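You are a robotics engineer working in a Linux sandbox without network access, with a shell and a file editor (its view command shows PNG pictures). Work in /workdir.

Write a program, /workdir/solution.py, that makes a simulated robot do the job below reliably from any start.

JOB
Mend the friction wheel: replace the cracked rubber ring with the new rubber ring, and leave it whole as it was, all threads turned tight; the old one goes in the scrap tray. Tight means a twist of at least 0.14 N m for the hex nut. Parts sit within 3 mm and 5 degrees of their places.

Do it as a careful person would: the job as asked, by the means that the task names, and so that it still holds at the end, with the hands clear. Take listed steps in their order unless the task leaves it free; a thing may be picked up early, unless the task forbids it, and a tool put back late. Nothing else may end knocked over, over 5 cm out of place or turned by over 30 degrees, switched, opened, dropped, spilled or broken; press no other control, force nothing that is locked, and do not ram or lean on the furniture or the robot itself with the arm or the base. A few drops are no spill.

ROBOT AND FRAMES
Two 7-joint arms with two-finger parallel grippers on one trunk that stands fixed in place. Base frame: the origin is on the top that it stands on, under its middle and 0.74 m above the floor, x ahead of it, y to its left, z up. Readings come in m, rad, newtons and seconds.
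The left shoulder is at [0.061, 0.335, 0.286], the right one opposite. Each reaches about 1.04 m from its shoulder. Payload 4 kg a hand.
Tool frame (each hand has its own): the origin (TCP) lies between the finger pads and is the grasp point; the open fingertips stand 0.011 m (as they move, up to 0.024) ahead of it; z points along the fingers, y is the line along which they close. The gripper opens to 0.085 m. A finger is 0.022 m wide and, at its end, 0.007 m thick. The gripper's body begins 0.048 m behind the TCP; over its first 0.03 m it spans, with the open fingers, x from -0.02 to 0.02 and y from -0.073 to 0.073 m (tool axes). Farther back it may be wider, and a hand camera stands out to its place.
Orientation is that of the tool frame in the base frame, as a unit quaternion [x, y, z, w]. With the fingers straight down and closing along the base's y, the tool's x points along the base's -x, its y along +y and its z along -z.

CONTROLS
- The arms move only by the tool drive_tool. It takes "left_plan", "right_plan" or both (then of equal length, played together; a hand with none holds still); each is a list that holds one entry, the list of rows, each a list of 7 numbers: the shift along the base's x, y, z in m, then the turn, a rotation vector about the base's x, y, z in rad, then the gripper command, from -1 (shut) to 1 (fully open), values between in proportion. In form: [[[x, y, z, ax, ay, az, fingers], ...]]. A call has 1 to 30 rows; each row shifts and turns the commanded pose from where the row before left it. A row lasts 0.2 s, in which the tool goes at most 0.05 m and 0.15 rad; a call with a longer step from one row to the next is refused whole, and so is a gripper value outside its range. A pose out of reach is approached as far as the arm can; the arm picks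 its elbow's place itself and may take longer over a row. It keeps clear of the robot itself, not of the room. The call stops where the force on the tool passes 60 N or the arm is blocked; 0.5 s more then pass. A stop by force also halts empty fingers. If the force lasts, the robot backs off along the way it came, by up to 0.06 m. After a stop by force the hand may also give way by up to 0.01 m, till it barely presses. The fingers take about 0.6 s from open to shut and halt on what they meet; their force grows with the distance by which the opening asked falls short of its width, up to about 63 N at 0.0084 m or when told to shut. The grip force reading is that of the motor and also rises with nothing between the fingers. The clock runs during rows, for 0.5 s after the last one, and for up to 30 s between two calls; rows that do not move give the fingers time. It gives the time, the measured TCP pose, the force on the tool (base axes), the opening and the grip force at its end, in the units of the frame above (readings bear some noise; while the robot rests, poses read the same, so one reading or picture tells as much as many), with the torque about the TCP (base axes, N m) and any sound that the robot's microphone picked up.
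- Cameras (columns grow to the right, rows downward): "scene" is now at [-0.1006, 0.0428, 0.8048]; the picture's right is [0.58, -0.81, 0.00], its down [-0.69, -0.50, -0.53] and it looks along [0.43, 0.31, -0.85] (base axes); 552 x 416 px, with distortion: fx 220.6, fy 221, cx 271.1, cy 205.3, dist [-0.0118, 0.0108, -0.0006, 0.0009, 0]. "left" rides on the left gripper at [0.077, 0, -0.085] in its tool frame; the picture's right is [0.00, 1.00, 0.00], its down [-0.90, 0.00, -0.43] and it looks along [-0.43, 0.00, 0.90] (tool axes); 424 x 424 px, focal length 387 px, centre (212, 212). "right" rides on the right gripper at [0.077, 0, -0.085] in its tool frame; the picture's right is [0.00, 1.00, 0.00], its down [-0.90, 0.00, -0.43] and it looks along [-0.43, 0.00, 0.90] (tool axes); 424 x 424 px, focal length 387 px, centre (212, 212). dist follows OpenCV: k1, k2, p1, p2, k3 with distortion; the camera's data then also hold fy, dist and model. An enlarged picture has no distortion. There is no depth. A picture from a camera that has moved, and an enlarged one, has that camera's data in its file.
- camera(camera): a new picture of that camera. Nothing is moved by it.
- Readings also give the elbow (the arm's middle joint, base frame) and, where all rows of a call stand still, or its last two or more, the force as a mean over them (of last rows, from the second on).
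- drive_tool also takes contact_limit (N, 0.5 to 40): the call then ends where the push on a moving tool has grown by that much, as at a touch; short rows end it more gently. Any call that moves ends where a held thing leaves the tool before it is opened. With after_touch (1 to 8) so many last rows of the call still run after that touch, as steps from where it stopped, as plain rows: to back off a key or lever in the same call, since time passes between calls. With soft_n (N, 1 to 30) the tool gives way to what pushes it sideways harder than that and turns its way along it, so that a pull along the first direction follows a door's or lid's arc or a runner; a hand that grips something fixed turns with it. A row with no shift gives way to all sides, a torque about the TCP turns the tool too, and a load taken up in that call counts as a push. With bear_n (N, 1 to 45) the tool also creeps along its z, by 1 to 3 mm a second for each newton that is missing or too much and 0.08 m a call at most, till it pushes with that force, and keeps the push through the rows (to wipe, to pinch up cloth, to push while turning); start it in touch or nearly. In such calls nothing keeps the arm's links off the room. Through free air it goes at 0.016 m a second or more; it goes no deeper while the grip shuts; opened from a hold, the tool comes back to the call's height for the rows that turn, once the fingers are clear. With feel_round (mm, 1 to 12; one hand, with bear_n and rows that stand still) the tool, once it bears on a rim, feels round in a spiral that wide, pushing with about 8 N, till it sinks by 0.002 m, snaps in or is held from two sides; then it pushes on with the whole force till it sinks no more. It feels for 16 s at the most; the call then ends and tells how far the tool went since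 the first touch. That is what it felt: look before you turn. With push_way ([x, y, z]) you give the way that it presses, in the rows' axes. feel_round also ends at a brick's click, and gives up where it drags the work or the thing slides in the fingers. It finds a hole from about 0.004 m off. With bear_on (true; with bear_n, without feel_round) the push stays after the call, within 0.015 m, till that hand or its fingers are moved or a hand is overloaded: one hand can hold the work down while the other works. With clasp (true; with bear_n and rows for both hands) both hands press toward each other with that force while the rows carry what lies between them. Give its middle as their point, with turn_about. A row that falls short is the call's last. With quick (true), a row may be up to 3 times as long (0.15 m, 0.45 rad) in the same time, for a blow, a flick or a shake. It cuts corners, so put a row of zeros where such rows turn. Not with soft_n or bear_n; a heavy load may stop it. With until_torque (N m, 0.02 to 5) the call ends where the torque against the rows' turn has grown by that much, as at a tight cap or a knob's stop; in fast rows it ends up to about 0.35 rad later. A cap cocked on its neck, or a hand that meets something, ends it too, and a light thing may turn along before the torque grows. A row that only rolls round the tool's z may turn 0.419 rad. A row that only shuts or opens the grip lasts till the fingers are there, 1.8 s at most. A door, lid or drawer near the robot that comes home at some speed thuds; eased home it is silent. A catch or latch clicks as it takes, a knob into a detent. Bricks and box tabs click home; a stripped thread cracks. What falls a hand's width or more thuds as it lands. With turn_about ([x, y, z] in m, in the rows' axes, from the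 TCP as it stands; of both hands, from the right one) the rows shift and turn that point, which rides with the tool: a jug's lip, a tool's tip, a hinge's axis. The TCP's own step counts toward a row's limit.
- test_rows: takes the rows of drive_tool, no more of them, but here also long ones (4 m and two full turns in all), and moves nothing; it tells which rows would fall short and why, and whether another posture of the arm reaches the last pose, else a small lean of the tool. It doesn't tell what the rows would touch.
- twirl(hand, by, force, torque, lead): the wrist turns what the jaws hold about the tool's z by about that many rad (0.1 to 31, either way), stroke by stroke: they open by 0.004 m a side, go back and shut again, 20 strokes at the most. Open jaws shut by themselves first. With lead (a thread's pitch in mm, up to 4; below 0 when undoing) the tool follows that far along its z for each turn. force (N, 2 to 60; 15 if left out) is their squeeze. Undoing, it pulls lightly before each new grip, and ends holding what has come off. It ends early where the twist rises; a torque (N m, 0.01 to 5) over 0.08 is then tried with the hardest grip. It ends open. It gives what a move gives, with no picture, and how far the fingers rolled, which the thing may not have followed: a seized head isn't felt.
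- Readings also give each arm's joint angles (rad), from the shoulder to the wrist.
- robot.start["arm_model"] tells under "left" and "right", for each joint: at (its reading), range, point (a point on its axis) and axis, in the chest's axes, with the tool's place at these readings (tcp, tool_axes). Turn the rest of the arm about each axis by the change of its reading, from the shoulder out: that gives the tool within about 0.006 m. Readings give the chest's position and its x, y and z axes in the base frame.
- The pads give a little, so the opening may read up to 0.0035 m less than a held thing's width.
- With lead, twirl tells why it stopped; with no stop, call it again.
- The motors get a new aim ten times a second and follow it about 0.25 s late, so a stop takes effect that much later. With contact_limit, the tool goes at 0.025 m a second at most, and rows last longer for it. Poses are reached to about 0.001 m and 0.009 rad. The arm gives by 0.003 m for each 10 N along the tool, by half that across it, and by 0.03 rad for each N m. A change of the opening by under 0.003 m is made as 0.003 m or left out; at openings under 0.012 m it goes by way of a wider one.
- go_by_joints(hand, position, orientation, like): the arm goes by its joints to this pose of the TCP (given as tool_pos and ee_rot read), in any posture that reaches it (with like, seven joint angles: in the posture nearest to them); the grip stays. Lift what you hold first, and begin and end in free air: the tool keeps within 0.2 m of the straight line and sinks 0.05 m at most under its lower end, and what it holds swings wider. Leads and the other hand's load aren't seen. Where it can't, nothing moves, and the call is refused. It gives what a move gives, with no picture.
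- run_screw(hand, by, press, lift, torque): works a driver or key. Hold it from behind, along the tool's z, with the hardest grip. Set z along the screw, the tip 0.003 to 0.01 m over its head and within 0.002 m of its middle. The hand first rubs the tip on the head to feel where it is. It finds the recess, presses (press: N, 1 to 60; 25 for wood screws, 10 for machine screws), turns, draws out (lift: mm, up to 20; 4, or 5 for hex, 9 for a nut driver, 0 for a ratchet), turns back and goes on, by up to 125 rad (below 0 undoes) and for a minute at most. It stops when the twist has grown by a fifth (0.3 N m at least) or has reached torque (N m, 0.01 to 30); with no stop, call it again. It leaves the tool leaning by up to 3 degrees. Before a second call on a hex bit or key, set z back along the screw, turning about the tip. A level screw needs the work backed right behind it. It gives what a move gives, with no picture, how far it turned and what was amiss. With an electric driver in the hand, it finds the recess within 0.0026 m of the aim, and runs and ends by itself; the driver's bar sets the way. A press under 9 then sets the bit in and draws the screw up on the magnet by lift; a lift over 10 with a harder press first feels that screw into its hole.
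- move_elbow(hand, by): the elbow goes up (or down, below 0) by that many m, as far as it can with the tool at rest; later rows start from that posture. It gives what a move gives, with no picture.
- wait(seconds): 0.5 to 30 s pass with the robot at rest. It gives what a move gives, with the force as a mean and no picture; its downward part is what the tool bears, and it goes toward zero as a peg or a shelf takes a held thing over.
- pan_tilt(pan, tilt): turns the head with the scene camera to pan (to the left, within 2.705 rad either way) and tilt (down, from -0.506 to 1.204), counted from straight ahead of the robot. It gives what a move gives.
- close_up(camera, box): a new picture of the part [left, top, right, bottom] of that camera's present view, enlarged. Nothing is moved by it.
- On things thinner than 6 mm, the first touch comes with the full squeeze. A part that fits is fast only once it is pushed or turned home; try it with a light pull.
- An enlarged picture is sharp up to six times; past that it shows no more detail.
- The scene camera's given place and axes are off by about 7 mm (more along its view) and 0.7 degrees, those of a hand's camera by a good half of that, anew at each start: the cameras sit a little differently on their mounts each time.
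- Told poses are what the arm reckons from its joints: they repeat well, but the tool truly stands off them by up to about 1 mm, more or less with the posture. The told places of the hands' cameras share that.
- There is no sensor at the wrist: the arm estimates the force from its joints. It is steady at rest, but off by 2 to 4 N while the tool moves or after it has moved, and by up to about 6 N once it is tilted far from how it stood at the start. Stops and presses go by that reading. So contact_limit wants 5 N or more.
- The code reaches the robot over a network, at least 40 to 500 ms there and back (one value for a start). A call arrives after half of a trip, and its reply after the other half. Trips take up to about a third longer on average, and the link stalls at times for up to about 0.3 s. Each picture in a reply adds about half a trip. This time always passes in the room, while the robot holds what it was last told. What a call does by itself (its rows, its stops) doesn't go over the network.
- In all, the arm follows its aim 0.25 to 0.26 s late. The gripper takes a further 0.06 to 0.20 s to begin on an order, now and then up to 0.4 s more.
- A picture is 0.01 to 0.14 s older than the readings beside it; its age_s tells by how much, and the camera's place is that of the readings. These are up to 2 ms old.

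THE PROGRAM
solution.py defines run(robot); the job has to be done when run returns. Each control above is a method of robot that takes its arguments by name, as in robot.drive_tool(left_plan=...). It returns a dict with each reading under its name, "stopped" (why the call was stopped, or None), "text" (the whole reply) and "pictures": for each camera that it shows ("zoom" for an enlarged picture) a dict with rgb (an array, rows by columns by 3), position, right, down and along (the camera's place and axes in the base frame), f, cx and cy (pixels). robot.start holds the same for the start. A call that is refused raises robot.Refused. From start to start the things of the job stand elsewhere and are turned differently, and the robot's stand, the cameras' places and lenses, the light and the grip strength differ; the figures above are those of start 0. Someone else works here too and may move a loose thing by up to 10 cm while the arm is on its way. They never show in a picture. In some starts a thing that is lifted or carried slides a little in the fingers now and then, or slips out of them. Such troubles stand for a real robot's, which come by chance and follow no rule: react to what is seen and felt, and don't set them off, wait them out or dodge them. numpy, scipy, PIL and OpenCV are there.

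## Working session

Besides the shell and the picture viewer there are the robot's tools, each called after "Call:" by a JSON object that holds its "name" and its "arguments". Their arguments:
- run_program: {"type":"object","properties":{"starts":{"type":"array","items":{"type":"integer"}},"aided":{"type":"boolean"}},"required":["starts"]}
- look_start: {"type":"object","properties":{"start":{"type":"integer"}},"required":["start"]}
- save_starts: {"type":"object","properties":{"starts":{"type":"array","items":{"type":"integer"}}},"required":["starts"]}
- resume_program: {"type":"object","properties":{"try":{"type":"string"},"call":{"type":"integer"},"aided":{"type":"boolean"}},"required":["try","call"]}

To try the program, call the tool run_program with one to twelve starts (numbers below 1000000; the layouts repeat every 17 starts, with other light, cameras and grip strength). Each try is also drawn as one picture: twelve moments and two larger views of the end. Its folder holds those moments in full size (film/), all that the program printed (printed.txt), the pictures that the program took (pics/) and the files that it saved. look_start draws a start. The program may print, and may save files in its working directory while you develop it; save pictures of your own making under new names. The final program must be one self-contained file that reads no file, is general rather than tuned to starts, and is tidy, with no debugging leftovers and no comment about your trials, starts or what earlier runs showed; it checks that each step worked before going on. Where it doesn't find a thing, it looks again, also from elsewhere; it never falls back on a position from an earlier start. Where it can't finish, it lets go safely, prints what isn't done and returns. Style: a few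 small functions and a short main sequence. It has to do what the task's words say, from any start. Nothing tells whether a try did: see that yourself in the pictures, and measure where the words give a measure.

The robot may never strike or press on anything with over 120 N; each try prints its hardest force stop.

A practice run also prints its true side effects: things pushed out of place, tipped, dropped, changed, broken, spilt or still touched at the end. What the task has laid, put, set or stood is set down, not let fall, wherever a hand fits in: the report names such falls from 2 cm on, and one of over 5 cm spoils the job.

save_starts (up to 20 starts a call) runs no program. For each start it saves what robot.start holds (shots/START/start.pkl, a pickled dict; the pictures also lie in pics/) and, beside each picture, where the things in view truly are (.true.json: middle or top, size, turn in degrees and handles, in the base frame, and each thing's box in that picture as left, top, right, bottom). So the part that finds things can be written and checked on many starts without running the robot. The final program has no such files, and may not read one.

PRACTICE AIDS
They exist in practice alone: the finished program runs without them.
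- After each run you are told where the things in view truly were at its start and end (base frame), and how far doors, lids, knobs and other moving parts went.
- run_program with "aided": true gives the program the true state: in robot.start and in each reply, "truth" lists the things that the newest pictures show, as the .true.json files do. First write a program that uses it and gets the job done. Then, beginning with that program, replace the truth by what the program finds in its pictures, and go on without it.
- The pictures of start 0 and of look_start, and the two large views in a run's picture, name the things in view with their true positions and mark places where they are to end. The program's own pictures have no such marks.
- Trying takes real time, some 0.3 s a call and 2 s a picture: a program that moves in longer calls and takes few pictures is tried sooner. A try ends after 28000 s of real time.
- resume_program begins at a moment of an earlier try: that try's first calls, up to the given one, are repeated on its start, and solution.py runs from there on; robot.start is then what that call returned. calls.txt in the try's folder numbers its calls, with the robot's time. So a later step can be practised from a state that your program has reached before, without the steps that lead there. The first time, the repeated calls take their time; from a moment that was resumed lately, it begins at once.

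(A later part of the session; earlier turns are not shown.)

Call:
{"name": "run_program", "arguments": {"starts": [347,348,349,350,351,352,353,354,355,356,357,358]}}

```text
start 347: the program ran to its end; ended at 1492 s after 579 calls; force stops 0; side effects: none; picture: runs/059_start347/film.png
truly, at the start (base frame, m): new rubber ring middle [0.277, -0.495, 0.007], turned -22.0 degrees; side plate middle [0.2, -0.27, 0.056], turned 90.0 degrees; cracked rubber ring middle [0.2, -0.27, 0.04], turned 90.0 degrees; scrap top [0.194, 0.059, 0.004], turned 72.0 degrees
truly, at the end (base frame, m): new rubber ring middle [0.2, -0.27, 0.04], turned 105.0 degrees; side plate middle [0.199, -0.27, 0.055], turned 90.0 degrees; hex nut middle [0.165, -0.27, 0.055], turned 83.0 degrees; cracked rubber ring middle [0.195, 0.058, 0.011], turned 81.0 degrees; scrap top [0.194, 0.059, 0.004], turned 72.0 degrees; scrap tray middle [0.194, 0.059, 0.015], turned 72.0 degrees
The wheel is mended.

start 348: the program ran to its end; ended at 1720 s after 673 calls; force stops 0; side effects: none; picture: runs/059_start348/film.png
truly, at the start (base frame, m): new rubber ring middle [0.321, -0.415, 0.007], turned 73.0 degrees; side plate middle [0.2, -0.32, 0.056], turned 90.0 degrees; cracked rubber ring middle [0.2, -0.32, 0.04], turned 90.0 degrees; scrap top [0.278, -0.138, 0.004], turned 83.0 degrees; scrap tray middle [0.278, -0.138, 0.015], turned 83.0 degrees
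truly, at the end (base frame, m): new rubber ring middle [0.2, -0.32, 0.04], turned 56.0 degrees; side plate middle [0.2, -0.32, 0.055], turned 90.0 degrees; hex nut middle [0.165, -0.32, 0.055], turned 79.0 degrees; cracked rubber ring middle [0.281, -0.139, 0.011], turned 24.0 degrees; scrap top [0.278, -0.138, 0.004], turned 83.0 degrees
Trying again: the grip on the first nut failed
The wheel is mended.

start 349: the program ran to its end; ended at 1693 s after 664 calls; force stops 0; side effects: none; picture: runs/059_start349/film.png
truly, at the start (base frame, m): new rubber ring middle [0.297, -0.513, 0.007], turned 99.0 degrees; side plate middle [0.2, -0.32, 0.056], turned 90.0 degrees; cracked rubber ring middle [0.2, -0.32, 0.04], turned 90.0 degrees; scrap top [0.22, -0.026, 0.004], turned 79.0 degrees; scrap tray middle [0.22, -0.026, 0.015], turned 79.0 degrees
truly, at the end (base frame, m): new rubber ring middle [0.201, -0.32, 0.04], turned -105.0 degrees; side plate middle [0.2, -0.32, 0.055], turned 90.0 degrees; hex nut middle [0.165, -0.32, 0.055], turned 84.0 degrees; cracked rubber ring middle [0.222, -0.025, 0.011], turned 109.0 degrees; scrap top [0.22, -0.026, 0.004], turned 79.0 degrees; scrap tray middle [0.22, -0.026, 0.015], turned 79.0 degrees
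Trying again: the first nut is not between the fingers
Trying again: the left arm stopped: stopped in row 8 (left hand): the held thing left the tool; the commanded pose is now the measured one
The wheel is mended.

start 350: the program ran to its end; ended at 1498 s after 622 calls; force stops 0; side effects: none; picture: runs/059_start350/film.png
truly, at the start (base frame, m): new rubber ring middle [0.208, 0.237, 0.007], turned 96.0 degrees; side plate middle [0.15, 0.07, 0.056], turned -90.0 degrees; hex nut middle [0.185, 0.07, 0.055], turned -90.0 degrees; hex nut middle [0.132, 0.1, 0.055], turned -90.0 degrees; cracked rubber ring middle [0.15, 0.07, 0.04], turned -90.0 degrees; scrap top [0.07, -0.179, 0.004], turned -88.0 degrees; auger grease tin middle [0.579, 0.53, 0.463], turned -89.0 degrees; gearbox oil bottle middle [0.579, 0.4, 0.528], turned -107.0 degrees; leaflet middle [0.449, 0.082, 0.133], turned -88.0 degrees; socket wrench middle [0.255, -0.139, 0.057], turned -63.0 degrees; wrench stand middle [0.255, -0.139, 0.019], turned -63.0 degrees
truly, at the end (base frame, m): new rubber ring middle [0.149, 0.07, 0.04], turned 64.0 degrees; side plate middle [0.149, 0.07, 0.055], turned -91.0 degrees; hex nut middle [0.185, 0.07, 0.055], turned -97.0 degrees; hex nut middle [0.132, 0.1, 0.055], turned -97.0 degrees; hex nut middle [0.132, 0.04, 0.055], turned -99.0 degrees; cracked rubber ring middle [0.07, -0.177, 0.011], turned -26.0 degrees; scrap top [0.07, -0.18, 0.004], turned -88.0 degrees; socket wrench middle [0.256, -0.139, 0.057], turned -63.0 degrees; wrench stand middle [0.255, -0.139, 0.019], turned -63.0 degrees; auger grease tin middle [0.579, 0.53, 0.463], turned -89.0 degrees; scrap tray middle [0.07, -0.18, 0.015], turned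 -88.0 degrees; chute slick can middle [0.579, -0.45, 0.514], turned -106.0 degrees; gearbox oil bottle middle [0.579, 0.4, 0.528], turned -107.0 degrees; leaflet middle [0.449, 0.082, 0.133], turned -88.0 degrees
Trying again: the grip on the second nut failed
The wheel is mended.

start 351: the program ran to its end; ended at 1552 s after 578 calls; force stops 0; side effects: none; picture: runs/059_start351/film.png
truly, at the start (base frame, m): new rubber ring middle [0.213, -0.559, 0.007], turned 103.0 degrees; side plate middle [0.2, -0.32, 0.056], turned 90.0 degrees; hex nut middle [0.165, -0.32, 0.055], turned 90.0 degrees; hex nut middle [0.217, -0.29, 0.055], turned 90.0 degrees; cracked rubber ring middle [0.2, -0.32, 0.04], turned 90.0 degrees; scrap top [0.306, -0.093, 0.004], turned 88.0 degrees; scrap tray middle [0.306, -0.093, 0.015], turned 88.0 degrees
truly, at the end (base frame, m): new rubber ring middle [0.2, -0.32, 0.04], turned 157.0 degrees; side plate middle [0.2, -0.32, 0.055], turned 90.0 degrees; hex nut middle [0.165, -0.32, 0.055], turned 83.0 degrees; hex nut middle [0.217, -0.35, 0.055], turned 86.0 degrees; hex nut middle [0.217, -0.29, 0.055], turned 84.0 degrees; cracked rubber ring middle [0.306, -0.093, 0.011], turned -172.0 degrees; scrap top [0.306, -0.093, 0.004], turned 88.0 degrees; leaflet middle [-0.123, -0.415, 0.133], turned 89.0 degrees
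The wheel is mended.

start 352: the program ran to its end; ended at 1527 s after 656 calls; force stops 0; side effects: none; picture: runs/059_start352/film.png
truly, at the start (base frame, m): new rubber ring middle [0.309, -0.401, 0.007], turned 178.0 degrees; side plate middle [0.2, -0.22, 0.056], turned 90.0 degrees; cracked rubber ring middle [0.2, -0.22, 0.04], turned 90.0 degrees; scrap top [0.288, 0.053, 0.004], turned 115.0 degrees; scrap tray middle [0.288, 0.053, 0.015], turned 115.0 degrees
truly, at the end (base frame, m): new rubber ring middle [0.201, -0.219, 0.04], turned 72.0 degrees; side plate middle [0.2, -0.22, 0.055], turned 90.0 degrees; hex nut middle [0.165, -0.22, 0.055], turned 81.0 degrees; cracked rubber ring middle [0.289, 0.051, 0.011], turned 34.0 degrees; scrap top [0.288, 0.053, 0.004], turned 115.0 degrees; scrap tray middle [0.288, 0.053, 0.015], turned 115.0 degrees
Trying again: the left arm stopped: stopped in row 10 (left hand): the held thing left the tool; the commanded pose is now the measured one
Trying again: the grip on the second nut failed
Trying again: the left arm stopped: stopped in row 3 (left hand): the held thing left the tool; the commanded pose is now the measured one
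The wheel is mended.

start 353: the program ran to its end; ended at 1472 s after 587 calls; force stops 0; side effects: none; picture: runs/059_start353/film.png
truly, at the start (base frame, m): new rubber ring middle [0.198, 0.299, 0.007], turned -74.0 degrees; side plate middle [0.15, 0.07, 0.056], turned -90.0 degrees; cracked rubber ring middle [0.15, 0.07, 0.04], turned -90.0 degrees; scrap top [0.038, -0.167, 0.004], turned -87.0 degrees; auger grease tin middle [0.579, 0.53, 0.463], turned -89.0 degrees; socket wrench middle [0.248, -0.062, 0.057], turned -94.0 degrees; gearbox oil bottle middle [0.579, 0.4, 0.528], turned -107.0 degrees; wrench stand middle [0.248, -0.062, 0.019], turned -94.0 degrees; leaflet middle [0.454, 0.241, 0.133], turned -99.0 degrees
truly, at the end (base frame, m): new rubber ring middle [0.149, 0.07, 0.04], turned -4.0 degrees; side plate middle [0.15, 0.069, 0.055], turned -90.0 degrees; hex nut middle [0.185, 0.07, 0.055], turned -96.0 degrees; hex nut middle [0.132, 0.1, 0.055], turned -97.0 degrees; hex nut middle [0.132, 0.04, 0.055], turned -98.0 degrees; cracked rubber ring middle [0.035, -0.168, 0.011], turned -140.0 degrees; scrap top [0.038, -0.167, 0.004], turned -87.0 degrees; socket wrench middle [0.248, -0.062, 0.057], turned -93.0 degrees; wrench stand middle [0.248, -0.062, 0.019], turned -94.0 degrees; leaflet middle [0.454, 0.241, 0.133], turned -99.0 degrees; auger grease tin middle [0.579, 0.53, 0.463], turned -89.0 degrees; scrap tray middle [0.038, -0.167, 0.015], turned -87.0 degrees; gearbox oil bottle middle [0.579, 0.4, 0.528], turned -107.0 degrees
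Trying again: the right arm stopped: stopped in row 6 (right hand): the held thing left the tool; the commanded pose is now the measured one
The wheel is mended.

start 354: the program ran to its end; ended at 2121 s after 843 calls; force stops 0; side effects: none; picture: runs/059_start354/film.png
truly, at the start (base frame, m): new rubber ring middle [0.275, -0.407, 0.007], turned 164.0 degrees; side plate middle [0.2, -0.22, 0.056], turned 90.0 degrees; cracked rubber ring middle [0.2, -0.22, 0.04], turned 90.0 degrees; scrap top [0.286, 0.085, 0.004], turned 106.0 degrees; scrap tray middle [0.286, 0.085, 0.015], turned 106.0 degrees
truly, at the end (base frame, m): new rubber ring middle [0.2, -0.22, 0.04], turned 52.0 degrees; side plate middle [0.2, -0.22, 0.055], turned 90.0 degrees; hex nut middle [0.165, -0.22, 0.055], turned 82.0 degrees; hex nut middle [0.217, -0.19, 0.055], turned 84.0 degrees; cracked rubber ring middle [0.284, 0.084, 0.011], turned 26.0 degrees; scrap top [0.286, 0.085, 0.004], turned 106.0 degrees; scrap tray middle [0.286, 0.085, 0.015], turned 106.0 degrees; leaflet middle [-0.109, -0.371, 0.133], turned 92.0 degrees
Trying again: the grip on the wrench failed
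Trying again: the left arm stopped: stopped in row 6 (left hand): the held thing left the tool; the commanded pose is now the measured one
Trying again: the left arm stopped: stopped in row 7 (left hand): the held thing left the tool; the commanded pose is now the measured one
The wheel is mended.

start 355: the program ran to its end; ended at 1440 s after 582 calls; force stops 0; side effects: none; picture: runs/059_start355/film.png
truly, at the start (base frame, m): new rubber ring middle [0.316, -0.381, 0.007], turned -159.0 degrees; side plate middle [0.2, -0.27, 0.056], turned 90.0 degrees; cracked rubber ring middle [0.2, -0.27, 0.04], turned 90.0 degrees; scrap top [0.17, 0.054, 0.004], turned 93.0 degrees
truly, at the end (base frame, m): new rubber ring middle [0.2, -0.27, 0.04], turned 133.0 degrees; side plate middle [0.2, -0.27, 0.055], turned 90.0 degrees; hex nut middle [0.165, -0.27, 0.055], turned 78.0 degrees; hex nut middle [0.218, -0.3, 0.055], turned 81.0 degrees; hex nut middle [0.217, -0.24, 0.055], turned 80.0 degrees; cracked rubber ring middle [0.17, 0.053, 0.011], turned 33.0 degrees; scrap top [0.17, 0.054, 0.004], turned 93.0 degrees; scrap tray middle [0.17, 0.054, 0.015], turned 93.0 degrees
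The wheel is mended.

start 356: the program ran to its end; ended at 1812 s after 719 calls; force stops 0; side effects: none; picture: runs/059_start356/film.png
truly, at the start (base frame, m): new rubber ring middle [0.217, -0.371, 0.007], turned -150.0 degrees; side plate middle [0.2, -0.22, 0.056], turned 90.0 degrees; cracked rubber ring middle [0.2, -0.22, 0.04], turned 90.0 degrees; scrap top [0.31, 0.041, 0.004], turned 84.0 degrees; scrap tray middle [0.31, 0.041, 0.015], turned 84.0 degrees; socket wrench middle [0.133, 0.011, 0.057], turned 101.0 degrees
truly, at the end (base frame, m): new rubber ring middle [0.201, -0.22, 0.04], turned -148.0 degrees; side plate middle [0.2, -0.221, 0.055], turned 90.0 degrees; hex nut middle [0.165, -0.22, 0.055], turned 77.0 degrees; hex nut middle [0.217, -0.19, 0.055], turned 78.0 degrees; cracked rubber ring middle [0.309, 0.04, 0.011], turned -157.0 degrees; scrap top [0.31, 0.041, 0.004], turned 84.0 degrees; scrap tray middle [0.31, 0.041, 0.015], turned 84.0 degrees; socket wrench middle [0.133, 0.01, 0.057], turned 101.0 degrees; wrench stand middle [0.133, 0.011, 0.019], turned 101.0 degrees
Trying again: the grip on the wrench failed
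The wheel is mended.

start 357: the program ran to its end; ended at 1436 s after 586 calls; force stops 0; side effects: none; picture: runs/059_start357/film.png
truly, at the start (base frame, m): new rubber ring middle [0.259, 0.083, 0.007], turned 17.0 degrees; side plate middle [0.2, 0.28, 0.056], turned 90.0 degrees; hex nut middle [0.165, 0.28, 0.055], turned 90.0 degrees; cracked rubber ring middle [0.2, 0.28, 0.04], turned 90.0 degrees; scrap tray middle [0.24, 0.617, 0.015], turned 74.0 degrees
truly, at the end (base frame, m): new rubber ring middle [0.2, 0.279, 0.04], turned 27.0 degrees; side plate middle [0.201, 0.28, 0.055], turned 90.0 degrees; hex nut middle [0.165, 0.28, 0.055], turned 80.0 degrees; hex nut middle [0.218, 0.31, 0.055], turned 82.0 degrees; cracked rubber ring middle [0.24, 0.618, 0.011], turned -138.0 degrees; scrap top [0.24, 0.617, 0.004], turned 74.0 degrees; scrap tray middle [0.24, 0.617, 0.015], turned 74.0 degrees; wrench stand middle [0.073, 0.467, 0.019], turned 85.0 degrees
The wheel is mended.

start 358: the program ran to its end; ended at 1462 s after 578 calls; force stops 0; side effects: none; picture: runs/059_start358/film.png
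truly, at the start (base frame, m): new rubber ring middle [0.243, -0.515, 0.007], turned 154.0 degrees; side plate middle [0.2, -0.27, 0.056], turned 90.0 degrees; cracked rubber ring middle [0.2, -0.27, 0.04], turned 90.0 degrees; scrap top [0.255, -0.07, 0.004], turned 65.0 degrees; scrap tray middle [0.255, -0.07, 0.015], turned 65.0 degrees
truly, at the end (base frame, m): new rubber ring middle [0.201, -0.27, 0.04], turned -177.0 degrees; side plate middle [0.2, -0.27, 0.055], turned 89.0 degrees; hex nut middle [0.165, -0.27, 0.055], turned 79.0 degrees; cracked rubber ring middle [0.254, -0.069, 0.011], turned 96.0 degrees; scrap top [0.255, -0.07, 0.004], turned 65.0 degrees; leaflet middle [-0.1, -0.422, 0.133], turned 92.0 degrees
The wheel is mended.
```

```bash
cd /workdir && ls runs/059_start354 && for s in 354 356; do echo == $s; grep -n -B14 -A12 "grip on the wrench failed" runs/059_start$s/log.txt | cut -c1-220; done
```

```text
calls.txt
fallen_1.pkl
fallen_10.pkl
fallen_13.pkl
fallen_16.pkl
fallen_19.pkl
fallen_22.pkl
fallen_23.pkl
fallen_4.pkl
fallen_7.pkl
film
film.png
log.txt
pics
printed.txt
solution.py
table.pkl
== 354
144-   #106 drive l t=246 tip [ 0.224  -0.1375  0.1605] y-31 l0 w0.0851 g0 F [-2  0  0] q [ 1.4  0.6  0.2 -0.6]  
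145-   #107 camera left
146-FALLEN 4 wrench lie0 close 0.36 [ 0.204  -0.1885  0.0251] [21.  0.] 0s []
147-FALLEN 5 wrench lie1 close 0.63 [ 0.2276 -0.1324 -0.0077] [10. -6.] 5s []
148-FALLEN 6 wrench lie2 close 0.55 [ 0.2246 -0.1363  0.0169] [ 6. -9.] 3s []
149-<< search  wrench -> None
150-<< spots wrench ['left', 'right', 'left'] 6 [ 0.3  -0.12  0.  ]
151-<< choose_grip  left wrench  -> (0.0000 -1.2217 [ 0.2276 -0.1324 -0.0077] y10 l14)
152->> take  left wrench 0.0000 -1.2217 [ 0.2276 -0.1324 -0.0077] y10 l14 t=246
153-   #110 drive l t=258 tip [ 0.2744 -0.1237  0.1195] y10 l14 w0.0249 g0 F [-2 -2  0] q [ 1.2  0.7  0.3 -0.9]  
154-   #111 drive l t=264 tip [ 0.2284 -0.1322  0.0004] y9 l14 w0.0249 g0 F [-1 -1  1] q [ 1.1  0.9  0.3 -0.8] contact_limit=7 stopped in row 28 (left hand): the force on the tool changed by as muc
155-   #112 drive l t=265 tip [ 0.2281 -0.1327  0.0037] y9 l14 w0.0249 g0 F [-2  0 -1] q [ 1.1  0.9  0.2 -0.8]  
156-   #113 drive l t=266 tip [ 0.2278 -0.1323  0.0001] y10 l14 w0.0249 g0 F [0 0 1] q [ 1.1  0.9  0.2 -0.8] contact_limit=7 stopped in row 5 (left hand): the force on the tool changed by as much
157-   #114 drive l t=267 tip [ 0.2275 -0.1324  0.0032] y10 l14 w0.0249 g0 F [-2 -2  0] q [ 1.1  0.9  0.3 -0.8]  
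158:PRINT Trying again: the grip on the wrench failed
159->> recover  wrench  t=267
160-   #115 drive l t=270 tip [ 0.2745 -0.124   0.0546] y10 l14 w0.0328 g0 F [-1 -1 -1] q [ 1.1  0.8  0.3 -0.8]  
161-<< recover  wrench  -> None
162->> search  wrench t=270
163-   #117 drive l t=274 tip [ 0.228  -0.1329  0.1924] y-111 l-0 w0.0328 g0 F [-1 -1 -1] q [ 1.1  0.5 -0.1  0.6]  
164-   #118 camera left
165-   #120 drive l t=278 tip [ 0.2283 -0.1333  0.192 ] y-30 l-0 w0.0328 g0 F [0 0 0] q [ 1.3  0.5  0.2 -0.6]  
166-   #121 camera left
167-   #123 drive l t=281 tip [ 0.3132 -0.1476  0.153 ] y-102 l0 w0.0328 g0 F [-2  0  0] q [ 1.   0.7 -0.1  0.7]  
168-   #124 camera left
169-   #126 drive l t=285 tip [ 0.3127 -0.1484  0.1535] y-3 l-0 w0.0328 g0 F [-1 -2 -2] q [ 1.3  0.7  0.3 -0.9]  
170-   #127 camera left
== 356
192-   #141 drive r t=320 tip [ 0.3398 -0.1797  0.0196] y120 l25 w0.0160 g75 F [0 0 0] q [ 0.6  0.5 -0.3  0.6]  
193-<< put  right  -> 0.0165
194-   #142 drive r t=322 tip [ 0.3446 -0.1895  0.1372] y120 l25 w0.0400 g0 F [-1  0  0] q [ 0.6  0.4 -0.4  0.7]  
195-<< release  right -> None
196-   #143 camera right
197-<< sight  wrench  -> True [ 0.308  -0.1323  0.      2.1931  0.    ]
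198-<< set_aside  right  -> None
199-<< choose_grip  right wrench  -> (0.0000 0.4363 [ 0.308  -0.1323  0.    ] y126 l25)
200->> take  right wrench 0.0000 0.4363 [ 0.308  -0.1323  0.    ] y126 l25 t=322
201-   #146 drive r t=324 tip [ 0.3144 -0.1407  0.1267] y125 l25 w0.0400 g0 F [-1  0  1] q [ 0.7  0.4 -0.4  0.6]  
202-   #147 camera right
203-<< sight  wrench  -> True [ 0.3008 -0.1257  0.      2.2392  0.    ]
204-   #148 drive r t=329 tip [ 0.3002 -0.1259  0.0003] y128 l25 w0.0400 g0 F [-1  0  1] q [ 0.8  0.5 -0.4  0.4] contact_limit=7 
205-   #149 drive r t=330 tip [ 0.3007 -0.126   0.0004] y128 l25 w0.0000 g59 F [-1 -1  1] q [ 0.8  0.5 -0.4  0.4]  
206:PRINT Trying again: the grip on the wrench failed
207->> recover  wrench  t=330
208-   #150 drive r t=333 tip [ 0.3074 -0.1339  0.119 ] y128 l25 w0.0081 g0 F [0 0 0] q [ 0.8  0.4 -0.4  0.6]  
209-<< recover  wrench  -> None
210->> search  wrench t=333
211->> park  right t=333
212-   #151 drive r t=339 tip [ 0.2419 -0.6461  0.17  ] y0 l0 w0.0851 g0 F [-1  0  0] q [-0.7  0.3  0.4  1.2]  
213-<< park  right -> None
214-   #153 drive l t=344 tip [ 0.3012 -0.1256  0.1912] y-103 l0 w0.0851 g0 F [1 0 2] q [ 0.8  0.6 -0.5  0.5]  
215-   #154 camera left
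216-   #156 drive l t=348 tip [ 0.3012 -0.1255  0.1935] y-3 l-0 w0.0851 g0 F [-2  0 -1] q [ 1.1  0.6 -0.1 -1.1]  
217-   #157 camera left
218-FALLEN 10 wrench lie0 far 0.35 [ 0.195  -0.1832 -0.0096] [17.  0.] 1s []
```

```bash
cd /workdir && for s in 349; do echo == $s; grep -n -B14 -A32 "not between the fingers" runs/059_start$s/log.txt | cut -c1-200; done; for s in 348 350 352; do echo == $s; grep -n -B8 -A3 "nut failed" runs/059_start$s/log.txt | cut -c1-200; done
```

```text
== 349
181-   #142 drive l t=396 tip [ 0.218  -0.3499  0.0574] y-30 l-0 w0.0128 g32 F [ 1 -1  3] q [ 1.4  1.2  0.4 -0.7] contact_limit=7 stopped in row 4 (left hand): the force on the tool changed by as much
182-   #143 drive l t=397 tip [ 0.218  -0.35    0.0574] y-30 l-0 w0.0128 g32 F [0 0 3] q [ 1.4  1.2  0.4 -0.7]  
183-   #144 drive l t=398 tip [ 0.2179 -0.35    0.0573] y-30 l-0 w0.0240 g0 F [ 0 -1  3] q [ 1.4  1.2  0.4 -0.7]  
184-   #145 drive l t=401 tip [ 0.2175 -0.3497  0.0576] y-30 l0 w0.0128 g32 F [0 1 2] q [ 1.4  1.2  0.4 -0.7] quick=True 
185-   #146 drive l t=402 tip [ 0.2175 -0.3496  0.0576] y-30 l0 w0.0128 g33 F [1 1 2] q [ 1.4  1.2  0.4 -0.7] contact_limit=7 stopped in row 4 (left hand): the force on the tool changed by as much
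186-   #147 drive l t=404 tip [ 0.2175 -0.3496  0.0576] y-30 l0 w0.0128 g32 F [0 1 2] q [ 1.4  1.2  0.4 -0.7] contact_limit=7 stopped in row 4 (left hand): the force on the tool changed by as much
187-   #148 drive l t=404 tip [ 0.2175 -0.3496  0.0576] y-30 l0 w0.0128 g32 F [1 1 2] q [ 1.4  1.2  0.4 -0.7]  
188-   #149 drive l t=405 tip [ 0.2174 -0.3497  0.0577] y-30 l0 w0.0240 g0 F [1 1 2] q [ 1.4  1.2  0.4 -0.7]  
189-   #150 drive l t=408 tip [ 0.217  -0.3492  0.0567] y-30 l-0 w0.0128 g32 F [-1  2  2] q [ 1.4  1.2  0.4 -0.7] quick=True 
190-   #151 drive l t=410 tip [ 0.217  -0.3492  0.0567] y-30 l0 w0.0128 g32 F [-2  1  2] q [ 1.4  1.2  0.4 -0.7] contact_limit=7 stopped in row 4 (left hand): the force on the tool changed by as much
191-   #152 drive l t=412 tip [ 0.217  -0.3492  0.0568] y-30 l0 w0.0128 g32 F [-2  0 -4] q [ 1.4  1.2  0.4 -0.7] contact_limit=7 
192-   #153 drive l t=412 tip [ 0.217  -0.3492  0.0568] y-30 l0 w0.0128 g32 F [-2  0 -4] q [ 1.4  1.2  0.4 -0.7]  
193-   #154 drive l t=414 tip [ 0.2169 -0.3494  0.0575] y-30 l0 w0.0243 g0 F [0 0 2] q [ 1.4  1.2  0.4 -0.7]  
194-   #155 drive l t=417 tip [ 0.2184 -0.3504  0.0642] y-30 l-0 w0.0083 g1 F [1 1 5] q [ 1.4  1.2  0.4 -0.7] quick=True 
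195:PRINT Trying again: the first nut is not between the fingers
196->> recover  first nut  t=417
197-   #156 drive l t=420 tip [ 0.2189 -0.3499  0.1158] y-30 l-0 w0.0163 g0 F [-1  0  0] q [ 1.4  1.2  0.4 -0.7]  
198-<< recover  first nut  -> None
199->> search  first nut t=420
200-   #158 drive l t=422 tip [ 0.2473 -0.3316  0.1483] y33 l15 w0.0163 g0 F [0 0 2] q [ 1.3  1.   0.3 -1.6]  
201-   #159 camera left
202->> park  left t=422
203-   #160 drive l t=430 tip [0.3504 0.3353 0.1695] y-0 l0 w0.0851 g0 F [0 0 0] q [0.5 0.1 0.6 0.1]  
204-<< park  left -> None
205-   #162 drive r t=433 tip [ 0.2579 -0.39    0.1418] y-45 l25 w0.0851 g0 F [ 0  0 -1] q [-0.1  0.4  0.5  0. ]  
206-   #163 camera right
207-   #165 drive r t=437 tip [ 0.2599 -0.3111  0.1402] y44 l25 w0.0851 g0 F [ 3 -2 -1] q [0.5 0.3 0.1 0.3]  
208-   #166 camera right
209->> park  right t=437
210-   #167 drive r t=442 tip [ 0.1569 -0.6821  0.1695] y-0 l0 w0.0851 g0 F [ 2  2 -1] q [-0.8  0.3  0.7  1.6]  
211-<< park  right -> None
212-   test: fall short: row 10, 11, 12 (row 10: the arm would meet the other arm; short by 0.061 m and 0.209 rad; no clear posture reaches the
213-   test: fall short: row 10, 11, 12 (row 10: the arm would meet the other arm; short by 0.065 m and 0.227 rad; no clear posture reaches the
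214-   test: fall short: row 10, 11, 12 (row 10: the arm would meet the other arm; short by 0.073 m and 0.279 rad; no clear posture reaches the
215-   test: fall short: row 9, 10, 11, 12 (row 9: the arm would meet the other arm; short by 0.036 m and 0.105 rad; no clear posture reaches t
216-   test: fall short: row 9, 10, 11, 12 (row 9: the arm would meet the other arm; short by 0.041 m and 0.14 rad; no clear posture reaches th
217-   test: fall short: row 9, 10, 11, 12 (row 9: the arm would meet the other arm; short by 0.039 m and 0.14 rad; no clear posture reaches th
218-   #175 drive l t=449 tip [ 0.1667 -0.2979  0.1327] y-41 l15 w0.0851 g0 F [-1  0  2] q [ 1.3  1.2  0.1 -0.6]  
219-   #176 camera left
220-   test: fall short: row 2, 3, 4 (row 2: the arm would meet the robot's body; short by 0.04 m and 0.506 rad; no clear posture reaches the l
221-   test: fall short: row 2, 3, 4 (row 2: the arm would meet the robot's body; short by 0.041 m and 0.663 rad; no clear posture reaches the 
222-   test: fall short: row 2, 3, 4 (row 2: the arm would meet the robot's body; short by 0.041 m and 0.82 rad; no clear posture reaches the l
223-   #181 drive l t=453 tip [ 0.1687 -0.2817  0.0915] y29 l15 w0.0851 g0 F [1 0 2] q [ 1.4  0.9  0.3 -1.5]  
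224-   #182 camera left
225-FALLEN 1 first nut lie0 close 0.26 [ 0.1483 -0.2859  0.0385] [-34.   0.] 0s []
226-FALLEN 2 first nut lie1 close 0.33 [ 0.1675 -0.3005  0.0728] [-91.   0.] 0s []
227-FALLEN 3 first nut lie0 far 0.72 [ 0.219  -0.3499  0.0572] [12.  0.] 8s []
== 348
521->> take  left first nut 0.5236 0.0000 [ 0.3755 -0.0663  0.    ] y-133 l0 t=1008
522-   #411 drive l t=1011 tip [ 0.3758 -0.0653  0.0557] y-133 l0 w0.0241 g0 F [0 1 0] q [ 0.4  1.  -1.   0.7]  
523-   #412 camera left
524-<< sight  first nut  -> True [ 0.3695 -0.0628  0.     -0.5921  0.    ]
525-   #413 drive l t=1014 tip [ 0.3695 -0.0623  0.0272] y-124 l-0 w0.0244 g0 F [1 1 1] q [ 0.4  1.  -0.9  0.6] contact_limit=7 stopped in row 12 (left hand): the force on the tool changed by as muc
526-   #414 drive l t=1015 tip [ 0.3695 -0.0626  0.0302] y-124 l-0 w0.0241 g0 F [ 1  1 -2] q [ 0.4  1.  -0.9  0.6]  
527-   #415 drive l t=1017 tip [ 0.3692 -0.0634  0.027 ] y-124 l-0 w0.0244 g0 F [0 0 0] q [ 0.4  1.  -0.9  0.6] contact_limit=7 stopped in row 5 (left hand): the force on the tool changed by as much
528-   #416 drive l t=1018 tip [ 0.3691 -0.0634  0.0304] y-124 l-0 w0.0241 g0 F [ 1  1 -2] q [ 0.4  1.  -0.9  0.6]  
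529:PRINT Trying again: the grip on the first nut failed
530->> recover  first nut  t=1018
531-   #417 drive l t=1020 tip [ 0.3697 -0.0636  0.0823] y-124 l-0 w0.0320 g0 F [-2  3 -1] q [ 0.4  0.9 -1.   0.6]  
532-<< recover  first nut  -> None
== 350
505->> bring  second nut    t=938
506-<< choose_grip  right second nut  -> (0.5236 0.0000 [0.2431 0.1608 0.    ] y60 l0)
507->> take  right second nut 0.5236 0.0000 [0.2431 0.1608 0.    ] y60 l0 t=938
508-   #400 drive r t=942 tip [0.2423 0.1615 0.0911] y60 l0 w0.0244 g0 F [-2 -2 -1] q [ 1.   0.7 -0.3 -0.4]  
509-   #401 camera right
510-<< sight  second nut  -> True [0.243  0.161  0.     0.5052 0.    ]
511-   #402 drive r t=948 tip [ 0.2433  0.1609 -0.0016] y59 l0 w0.0244 g0 F [-1  0  1] q [ 1.1  0.9 -0.3 -0.4] contact_limit=7 
512-   #403 drive r t=949 tip [ 0.2433  0.1608 -0.0017] y59 l0 w0.0088 g0 F [-1  0  1] q [ 1.1  0.9 -0.3 -0.4]  
513:PRINT Trying again: the grip on the second nut failed
514->> recover  second nut  t=949
515-   #404 drive r t=952 tip [0.243  0.1612 0.0508] y59 l0 w0.0168 g0 F [-1  1 -1] q [ 1.   0.8 -0.3 -0.4]  
516-<< recover  second nut  -> None
== 352
282-FALLEN 2 second nut lie1 close 0.68 [ 0.3029 -0.2114 -0.0008] [23.  0.] 0s []
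283-<< search  second nut -> None
284-<< spots second nut ['left', 'left'] 6 [ 0.3  -0.14  0.  ]
285-<< choose_grip  left second nut  -> (0.5236 0.0000 [ 0.3034 -0.2123  0.0004] y-190 l0)
286->> take  left second nut 0.5236 0.0000 [ 0.3034 -0.2123  0.0004] y-190 l0 t=543
287-   #234 drive l t=550 tip [ 0.3101 -0.2127  0.0911] y170 l-0 w0.0237 g0 F [ 0 -1  2] q [ 0.8  1.  -0.7  1.8]  
288-   #235 drive l t=555 tip [ 0.3038 -0.2127 -0.0024] y170 l-0 w0.0237 g0 F [-1  1  3] q [ 0.8  1.1 -0.6  1.8] contact_limit=7 stopped in row 23 (left hand): the force on the tool changed by as muc
289-   #236 drive l t=556 tip [ 0.3038 -0.2129 -0.0006] y170 l-0 w0.0093 g0 F [-1  1  1] q [ 0.8  1.1 -0.6  1.8]  
290:PRINT Trying again: the grip on the second nut failed
291->> recover  second nut  t=556
292-   #237 drive l t=559 tip [ 0.311  -0.2144  0.0519] y169 l0 w0.0173 g0 F [0 0 0] q [ 0.8  1.  -0.7  1.8]  
293-<< recover  second nut  -> None
```

```bash
cd /workdir && sed -n 75,143p runs/059_start354/log.txt | cut -c1-200; echo; sed -n 100,196p runs/059_start356/log.txt | cut -c1-190
```

```text
   #58 drive r t=127 tip [ 0.3001 -0.1198  0.0075] y90 l25 w0.0161 g56 F [0 0 2] q [ 0.5  0.7 -0.6  0. ] contact_limit=7 stopped in row 21 (right hand): the force on the tool changed by as mu
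   #59 drive r t=128 tip [ 0.3005 -0.1206  0.0106] y90 l25 w0.0161 g57 F [ 2  0 -1] q [ 0.5  0.7 -0.6  0. ]  
   #60 drive r t=129 tip [ 0.2989 -0.1193  0.0076] y90 l25 w0.0161 g56 F [2 1 0] q [ 0.5  0.7 -0.6  0. ] contact_limit=7 stopped in row 5 (right hand): the force on the tool changed by as muc
   #61 drive r t=130 tip [ 0.2997 -0.1198  0.0103] y90 l25 w0.0161 g57 F [ 2  0 -3] q [ 0.5  0.7 -0.6  0. ]  
<< put  right  -> 0.0076
   #62 drive r t=132 tip [ 0.2992 -0.1286  0.1296] y90 l25 w0.0405 g0 F [ 1 -1  0] q [ 0.5  0.6 -0.7  0.1]  
<< release  right -> None
   #63 camera right
<< sight  wrench  -> True [ 0.2982 -0.1251  0.     -1.5638  0.    ]
<< set_aside  right  -> None
<< choose_grip  right wrench  -> (3.1416 0.4363 [ 0.2982 -0.1251  0.    ] y90 l25)
>> take  right wrench 3.1416 0.4363 [ 0.2982 -0.1251  0.    ] y90 l25 t=132
   #66 drive r t=134 tip [ 0.2982 -0.1358  0.1266] y90 l25 w0.0405 g0 F [2 1 0] q [ 0.5  0.6 -0.7  0.1]  
   #67 camera right
<< sight  wrench  -> True [ 0.2981 -0.1278  0.     -1.5628  0.    ]
   #68 drive r t=138 tip [ 0.2981 -0.1278  0.0005] y91 l25 w0.0405 g0 F [2 1 0] q [ 0.5  0.7 -0.6  0. ] contact_limit=7 
   #69 drive r t=139 tip [ 0.2982 -0.1277  0.0007] y91 l25 w0.0156 g56 F [2 1 2] q [ 0.5  0.7 -0.6  0. ]  
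   #70 drive r t=141 tip [ 0.2987 -0.1278  0.0306] y91 l25 w0.0161 g57 F [ 2  0 -2] q [ 0.5  0.6 -0.6  0.1] contact_limit=20 
<< take  right wrench 3.1416 0.4363 [ 0.2982 -0.1251  0.    ] y90 l25 -> True
>> break_loose  right 1 t=141
   #72 drive r t=145 tip [ 0.2172 -0.1904  0.0911] y-0 l25 w0.0161 g57 F [ 1  2 -2] q [ 0.1  0.3 -0.4 -0.5]  
   #73 drive r t=147 tip [ 0.2164 -0.1906  0.0573] y0 l25 w0.0161 g56 F [2 2 0] q [ 0.1  0.4 -0.4 -0.5] contact_limit=7 
<< put  right  -> -0.0027
   #74 drive r t=152 tip [ 0.2161 -0.1829  0.0516] y64 l24 w0.0224 g57 F [-1 10  5] q [ 0.4  0.4 -0.6 -0.1] bear_n=8 
   #75 drive r t=154 tip [ 0.2164 -0.1872  0.044 ] y101 l25 w0.0240 g57 F [-2  3  1] q [ 0.6  0.4 -0.7  0.1] bear_n=8 
   #76 drive r t=156 tip [ 0.2185 -0.1896  0.0638] y101 l25 w0.0240 g57 F [ 1  0 -2] q [ 0.5  0.4 -0.7  0.1] contact_limit=20 
<< break_loose  right 1 -> True
>> break_loose  right 2 t=156
   #78 drive r t=160 tip [ 0.1637 -0.2216  0.0907] y-0 l25 w0.0240 g57 F [ 1  2 -2] q [ 0.1  0.1 -0.4 -0.4]  
   #79 drive r t=162 tip [ 0.1648 -0.2212  0.0553] y0 l25 w0.0240 g57 F [ 0  1 -1] q [ 0.1  0.2 -0.4 -0.4] contact_limit=7 
<< put  right  -> -0.0047
   #80 drive r t=166 tip [ 0.164  -0.2216  0.0165] y65 l25 w0.0240 g57 F [ 1  1 -1] q [ 0.5  0.4 -0.5 -0.2] bear_n=8 
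   #81 drive r t=169 tip [ 0.164  -0.2214  0.0059] y100 l25 w0.0240 g57 F [-1  0  0] q [ 0.7  0.5 -0.6 -0.1] bear_n=8 
   #82 drive r t=171 tip [ 0.1646 -0.2212  0.0255] y100 l25 w0.0240 g57 F [ 0  0 -3] q [ 0.7  0.4 -0.7 -0.1] contact_limit=20 
<< break_loose  right 2 -> True
   #84 drive r t=173 tip [ 0.1055 -0.075   0.0903] y100 l25 w0.0240 g56 F [ 1 -1 -1] q [ 1.   0.5 -0.8 -0.2]  
   #85 drive r t=178 tip [ 0.1051 -0.0744  0.0023] y100 l25 w0.0240 g57 F [ 0  0 -1] q [ 1.   0.7 -0.7 -0.3] contact_limit=7 
<< put  right  -> -0.0037
   #86 drive r t=180 tip [ 0.1057 -0.075   0.0228] y100 l25 w0.0240 g57 F [ 1 -1 -1] q [ 1.   0.6 -0.7 -0.2] contact_limit=20 
>> set_aside  right  t=180
<< spots wrench ['right'] 6 [ 0.3  -0.12  0.  ]
   #88 drive r t=182 tip [ 0.3    -0.1197  0.0904] y90 l25 w0.0240 g57 F [ 0  0 -2] q [ 0.5  0.5 -0.6  0.2]  
   #89 drive r t=188 tip [ 0.3003 -0.1197 -0.0098] y90 l25 w0.0235 g57 F [ 2 -1  0] q [ 0.6  0.7 -0.5  0.1] contact_limit=7 stopped in row 24 (right hand): the force on the tool changed by as mu
<< put  right  -> -0.0098
   #90 drive r t=190 tip [ 0.2998 -0.1302  0.1095] y90 l25 w0.0405 g0 F [ 2  0 -1] q [ 0.6  0.6 -0.6  0.1]  
<< release  right -> None
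   #91 camera right
<< sight  wrench  -> False
<< set_aside  right  -> None
>> search  wrench stand t=190
>> find  wrench stand t=190
   #93 drive r t=193 tip [ 0.1052 -0.0337  0.1809] y90 l15 w0.0405 g0 F [2 0 0] q [ 0.9  0.4 -0.8 -0.2]  
   #94 camera right
<< sight  wrench stand  0.6000 -> True [ 0.1054 -0.0749  0.     -1.3964  0.    ]
<< find  wrench stand -> 
<< search  wrench stand -> None
>> search  wrench t=193
>> park  right t=193
   #95 drive r t=200 tip [ 0.2335 -0.6517  0.1695] y-0 l-0 w0.0847 g0 F [2 0 0] q [-0.9  0.3  0.2  1.2]  
<< park  right -> None
   #97 drive l t=205 tip [ 0.2989 -0.1205  0.1916] y-102 l-0 w0.0851 g0 F [-1 -1  0] q [ 1.   0.6 -0.1  0.7]  
   #98 camera left
   #100 drive l t=209 tip [ 0.3004 -0.1197  0.1928] y-2 l-0 w0.0851 g0 F [ 0 -1  0] q [ 1.3  0.6  0.4 -0.9]  
   #101 camera left
FALLEN 1 wrench lie0 far 0.43 [ 0.2078 -0.1869  0.009 ] [41.  0.] 1s []
FALLEN 2 wrench lie1 far 0.65 [ 0.2242 -0.137   0.0154] [11.  4.] 23s []
FALLEN 3 wrench lie2 far 0.41 [ 0.2737 -0.1524  0.0466] [-110.  -33.] 13s []
   #103 drive l t=243 tip [ 0.224  -0.1379  0.1616] y-111 l0 w0.0851 g0 F [ 0 -2 -1] q [ 1.2  0.6 -0.1  0.7]  
   #104 camera left

   #74 drive l t=186 tip [ 0.3538 -0.2024  0.0334] y-59 l-42 w0.0157 g75 F [ 1 -1 -2] q [ 1.2  0.7  0.2 -0.2] contact_limit=20 
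<< take  left wrench 3.1416 0.4363 [ 0.353  -0.2028  0.0084] y-60 l-42 -> True
   #75 drive l t=187 tip [ 0.3532 -0.2024  0.0537] y-59 l-42 w0.0157 g74 F [ 1 -1 -2] q [ 1.2  0.6  0.2 -0.2] contact_limit=20 
>> set_aside  left  t=187
<< spots wrench ['left', 'right', 'left'] 6 [ 0.34 -0.18  0.  ]
   #77 drive l t=191 tip [ 0.3425 -0.176   0.0879] y-120 l25 w0.0157 g75 F [1 0 2] q [ 1.1  1.  -0.4  0.7]  
   #78 drive l t=197 tip [ 0.3405 -0.1809 -0.0018] y-120 l25 w0.0157 g74 F [3 0 3] q [ 1.1  1.1 -0.4  0.6] contact_limit=7 stopped in row 23 (left hand): the force on the tool changed by as 
<< put  left  -> -0.0018
   #79 drive l t=199 tip [ 0.3409 -0.1764  0.1142] y-120 l25 w0.0400 g0 F [ 1 -1  1] q [ 1.1  1.1 -0.4  0.7]  
<< release  left -> None
<< set_aside  left  -> None
>> search  wrench t=199
   #81 drive l t=201 tip [ 0.3409 -0.1801  0.1937] y-122 l0 w0.0400 g0 F [-1 -1  1] q [ 0.8  0.8 -0.6  0.8]  
   #82 camera left
   #84 drive l t=206 tip [ 0.3399 -0.1808  0.1912] y-1 l-0 w0.0400 g0 F [0 0 1] q [ 1.   0.7 -0.1 -1.1]  
   #85 camera left
   #87 drive l t=211 tip [ 0.3417 -0.1768  0.1533] y-122 l0 w0.0400 g0 F [-1 -2  1] q [ 0.8  0.8 -0.6  0.8]  
   #88 camera left
   #90 drive l t=215 tip [ 0.3411 -0.1788  0.1534] y-1 l0 w0.0400 g0 F [-1  0  2] q [ 1.   0.8 -0.1 -1.1]  
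   #91 camera left
FALLEN 7 wrench lie0 close 0.78 [ 0.3399 -0.1803 -0.002 ] [60.  0.] 0s []
FALLEN 8 wrench lie1 close 0.45 [ 0.377  -0.2024  0.0113] [150. -63.] 5s []
FALLEN 9 wrench lie2 close 0.27 [ 0.3113 -0.2188  0.0464] [162. -13.] 3s []
<< sight  wrench  0.2500 -> True [ 0.34   -0.1803  0.     -5.2394  0.    ]
<< search  wrench -> None
>> park  left t=215
   #92 drive l t=230 tip [0.3516 0.3359 0.1702] y-0 l-0 w0.0851 g0 F [ 0 -1  1] q [0.1 0.1 0.1 0. ]  
<< park  left -> None
<< choose_grip  right wrench  -> (0.0000 0.4363 [ 0.34   -0.1803  0.    ] y60 l25)
>> take  right wrench 0.0000 0.4363 [ 0.34   -0.1803  0.    ] y60 l25 t=230
   #95 drive r t=236 tip [ 0.3353 -0.189   0.1274] y60 l25 w0.0395 g0 F [-1  1  0] q [ 0.6  0.5 -0.   0.3]  
   #96 camera right
<< sight  wrench  -> True [ 0.3416 -0.1808  0.     -5.2288  0.    ]
   #97 drive r t=240 tip [ 0.3413 -0.1817 -0.0003] y60 l25 w0.0395 g0 F [-1  1  0] q [ 0.6  0.6 -0.   0.3] contact_limit=7 
   #98 drive r t=241 tip [ 0.3413 -0.1816 -0.0002] y60 l25 w0.0157 g75 F [-2  2  0] q [ 0.6  0.6 -0.   0.3]  
   #99 drive r t=243 tip [ 0.3407 -0.181   0.0297] y61 l25 w0.0157 g74 F [ 0 -1 -2] q [ 0.6  0.6 -0.   0.3] contact_limit=20 
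<< take  right wrench 0.0000 0.4363 [ 0.34   -0.1803  0.    ] y60 l25 -> True
>> break_loose  right 0 t=243
   #101 drive r t=247 tip [ 0.2178 -0.2517  0.0909] y-20 l25 w0.0157 g75 F [ 1  2 -3] q [ 0.3  0.2  0.2 -0.3]  
   #102 drive r t=250 tip [ 0.2182 -0.2524  0.0599] y-20 l25 w0.0157 g75 F [1 1 0] q [ 0.3  0.3  0.2 -0.2] contact_limit=7 stopped in row 11 (right hand): the force on the tool changed by as
<< put  right  -> -0.0001
   #103 drive r t=254 tip [ 0.2173 -0.252   0.0562] y44 l26 w0.0157 g75 F [-1  0  6] q [ 0.6  0.3 -0.   0.1] bear_n=8 
   #104 drive r t=255 tip [ 0.217  -0.2518  0.0562] y44 l25 w0.0157 g75 F [ 1  0 -2] q [ 0.6  0.3 -0.   0.1] contact_limit=20 stopped in row 3 (right hand): the force on the tool changed by 
   #105 drive r t=258 tip [ 0.2184 -0.252   0.05  ] y81 l25 w0.0157 g75 F [-1 -1 10] q [ 0.7  0.3 -0.2  0.3] bear_n=8 
   #106 drive r t=260 tip [ 0.2178 -0.2518  0.067 ] y81 l25 w0.0157 g74 F [-1  0 -2] q [ 0.7  0.2 -0.2  0.3] contact_limit=20 
<< break_loose  right 0 -> True
>> break_loose  right 1 t=260
   #108 drive r t=263 tip [ 0.2186 -0.1916  0.0914] y-0 l25 w0.0157 g74 F [ 1  1 -3] q [ 0.5  0.2  0.1 -0.3]  
   #109 drive r t=266 tip [ 0.2179 -0.1912  0.0638] y0 l25 w0.0157 g74 F [ 0  1 -1] q [ 0.5  0.3  0.1 -0.3] contact_limit=7 stopped in row 10 (right hand): the force on the tool changed by a
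   #110 drive r t=266 tip [ 0.2181 -0.1912  0.0665] y0 l25 w0.0157 g75 F [ 1  2 -3] q [ 0.5  0.3  0.1 -0.3]  
   #111 drive r t=268 tip [ 0.2178 -0.191   0.0637] y0 l25 w0.0157 g74 F [ 2  1 -2] q [ 0.5  0.3  0.1 -0.3] contact_limit=7 stopped in row 5 (right hand): the force on the tool changed by as
   #112 drive r t=269 tip [ 0.2178 -0.1909  0.0664] y0 l25 w0.0157 g75 F [ 2  1 -4] q [ 0.5  0.3  0.1 -0.3]  
<< put  right  -> 0.0037
<< break_loose  right 1 -> False
   #113 drive r t=271 tip [ 0.2174 -0.1914  0.0861] y-0 l25 w0.0157 g74 F [ 1  0 -2] q [ 0.5  0.3  0.1 -0.3] contact_limit=20 
>> set_aside  right  t=271
<< spots wrench ['right'] 6 [ 0.34 -0.18  0.  ]
   #115 drive r t=276 tip [ 0.3401 -0.179   0.0913] y120 l25 w0.0157 g75 F [ 0  0 -3] q [ 0.6  0.3 -0.3  0.8]  
   #116 drive r t=280 tip [ 0.3393 -0.1799  0.0039] y120 l25 w0.0157 g74 F [0 1 0] q [ 0.7  0.5 -0.2  0.6] contact_limit=7 stopped in row 22 (right hand): the force on the tool changed by as
   #117 drive r t=281 tip [ 0.3391 -0.1803  0.0066] y120 l25 w0.0157 g75 F [ 0  1 -1] q [ 0.7  0.5 -0.3  0.6]  
   #118 drive r t=283 tip [ 0.3409 -0.1801  0.0037] y120 l25 w0.0157 g75 F [-1  1  1] q [ 0.7  0.5 -0.2  0.5] contact_limit=7 stopped in row 5 (right hand): the force on the tool changed by 
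   #119 drive r t=284 tip [ 0.3401 -0.1799  0.0067] y120 l25 w0.0157 g74 F [0 0 0] q [ 0.7  0.5 -0.3  0.6]  
<< put  right  -> 0.0037
   #120 drive r t=286 tip [ 0.346  -0.1899  0.1256] y120 l25 w0.0403 g0 F [-1  0  0] q [ 0.6  0.4 -0.3  0.7]  
<< release  right -> None
   #121 camera right
<< sight  wrench  -> True [ 0.3418 -0.1833  0.      2.1053  0.    ]
<< set_aside  right  -> None
<< choose_grip  right wrench  -> (0.0000 0.4363 [ 0.3418 -0.1833  0.    ] y121 l25)
>> take  right wrench 0.0000 0.4363 [ 0.3418 -0.1833  0.    ] y121 l25 t=286
   #124 drive r t=288 tip [ 0.347  -0.1922  0.1271] y121 l25 w0.0403 g0 F [-1  0 -1] q [ 0.6  0.4 -0.3  0.7]  
   #125 camera right
<< sight  wrench  -> True [ 0.3417 -0.1836  0.      2.1043  0.    ]
   #126 drive r t=292 tip [ 0.3419 -0.1838 -0.0015] y121 l25 w0.0403 g0 F [0 0 2] q [ 0.7  0.5 -0.2  0.5] contact_limit=7 
   #127 drive r t=293 tip [ 0.3421 -0.1837 -0.0013] y121 l25 w0.0157 g75 F [0 0 2] q [ 0.7  0.5 -0.2  0.5]  
   #128 drive r t=295 tip [ 0.3418 -0.1833  0.0292] y121 l25 w0.0157 g75 F [ 0 -1  0] q [ 0.7  0.4 -0.3  0.6] contact_limit=20 
<< take  right wrench 0.0000 0.4363 [ 0.3418 -0.1833  0.    ] y121 l25 -> True
>> break_loose  right 1 t=295
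   #130 drive r t=300 tip [ 0.2175 -0.1909  0.0894] y0 l25 w0.0160 g74 F [ 0  2 -4] q [ 0.4  0.3  0.  -0.3]  
   #131 drive r t=302 tip [ 0.2185 -0.192   0.0664] y-0 l25 w0.0160 g75 F [0 0 0] q [ 0.4  0.3  0.  -0.3] contact_limit=7 stopped in row 9 (right hand): the force on the tool changed by as m
   #132 drive r t=303 tip [ 0.2182 -0.1915  0.0695] y-0 l25 w0.0160 g75 F [ 0  1 -3] q [ 0.4  0.3  0.  -0.3]  
   #133 drive r t=305 tip [ 0.2179 -0.1903  0.0663] y0 l25 w0.0160 g75 F [ 1  0 -1] q [ 0.4  0.3  0.  -0.3] contact_limit=7 stopped in row 5 (right hand): the force on the tool changed by as
   #134 drive r t=306 tip [ 0.2174 -0.1907  0.0695] y0 l25 w0.0160 g75 F [ 2  0 -3] q [ 0.4  0.3  0.  -0.3]  
<< put  right  -> 0.0063
<< break_loose  right 1 -> False
   #135 drive r t=308 tip [ 0.2178 -0.1907  0.0893] y0 l25 w0.0160 g75 F [ 1  0 -2] q [ 0.5  0.3  0.  -0.3] contact_limit=20 
>> set_aside  right  t=308
<< spots wrench ['right'] 6 [ 0.34 -0.18  0.  ]
   #137 drive r t=312 tip [ 0.3396 -0.1807  0.0913] y120 l25 w0.0160 g74 F [-2  0  0] q [ 0.6  0.3 -0.4  0.8]  
   #138 drive r t=317 tip [ 0.3396 -0.1795  0.0164] y120 l25 w0.0160 g74 F [-2  0  0] q [ 0.7  0.5 -0.3  0.6] contact_limit=7 stopped in row 19 (right hand): the force on the tool changed by
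   #139 drive r t=318 tip [ 0.3399 -0.1793  0.0192] y120 l25 w0.0160 g74 F [-2  0 -1] q [ 0.7  0.5 -0.3  0.6]  
   #140 drive r t=319 tip [ 0.34   -0.1797  0.0165] y120 l25 w0.0160 g75 F [-2  0  1] q [ 0.6  0.5 -0.3  0.6] contact_limit=7 stopped in row 5 (right hand): the force on the tool changed by 
   #141 drive r t=320 tip [ 0.3398 -0.1797  0.0196] y120 l25 w0.0160 g75 F [0 0 0] q [ 0.6  0.5 -0.3  0.6]  
<< put  right  -> 0.0165
   #142 drive r t=322 tip [ 0.3446 -0.1895  0.1372] y120 l25 w0.0400 g0 F [-1  0  0] q [ 0.6  0.4 -0.4  0.7]  
<< release  right -> None
   #143 camera right
```

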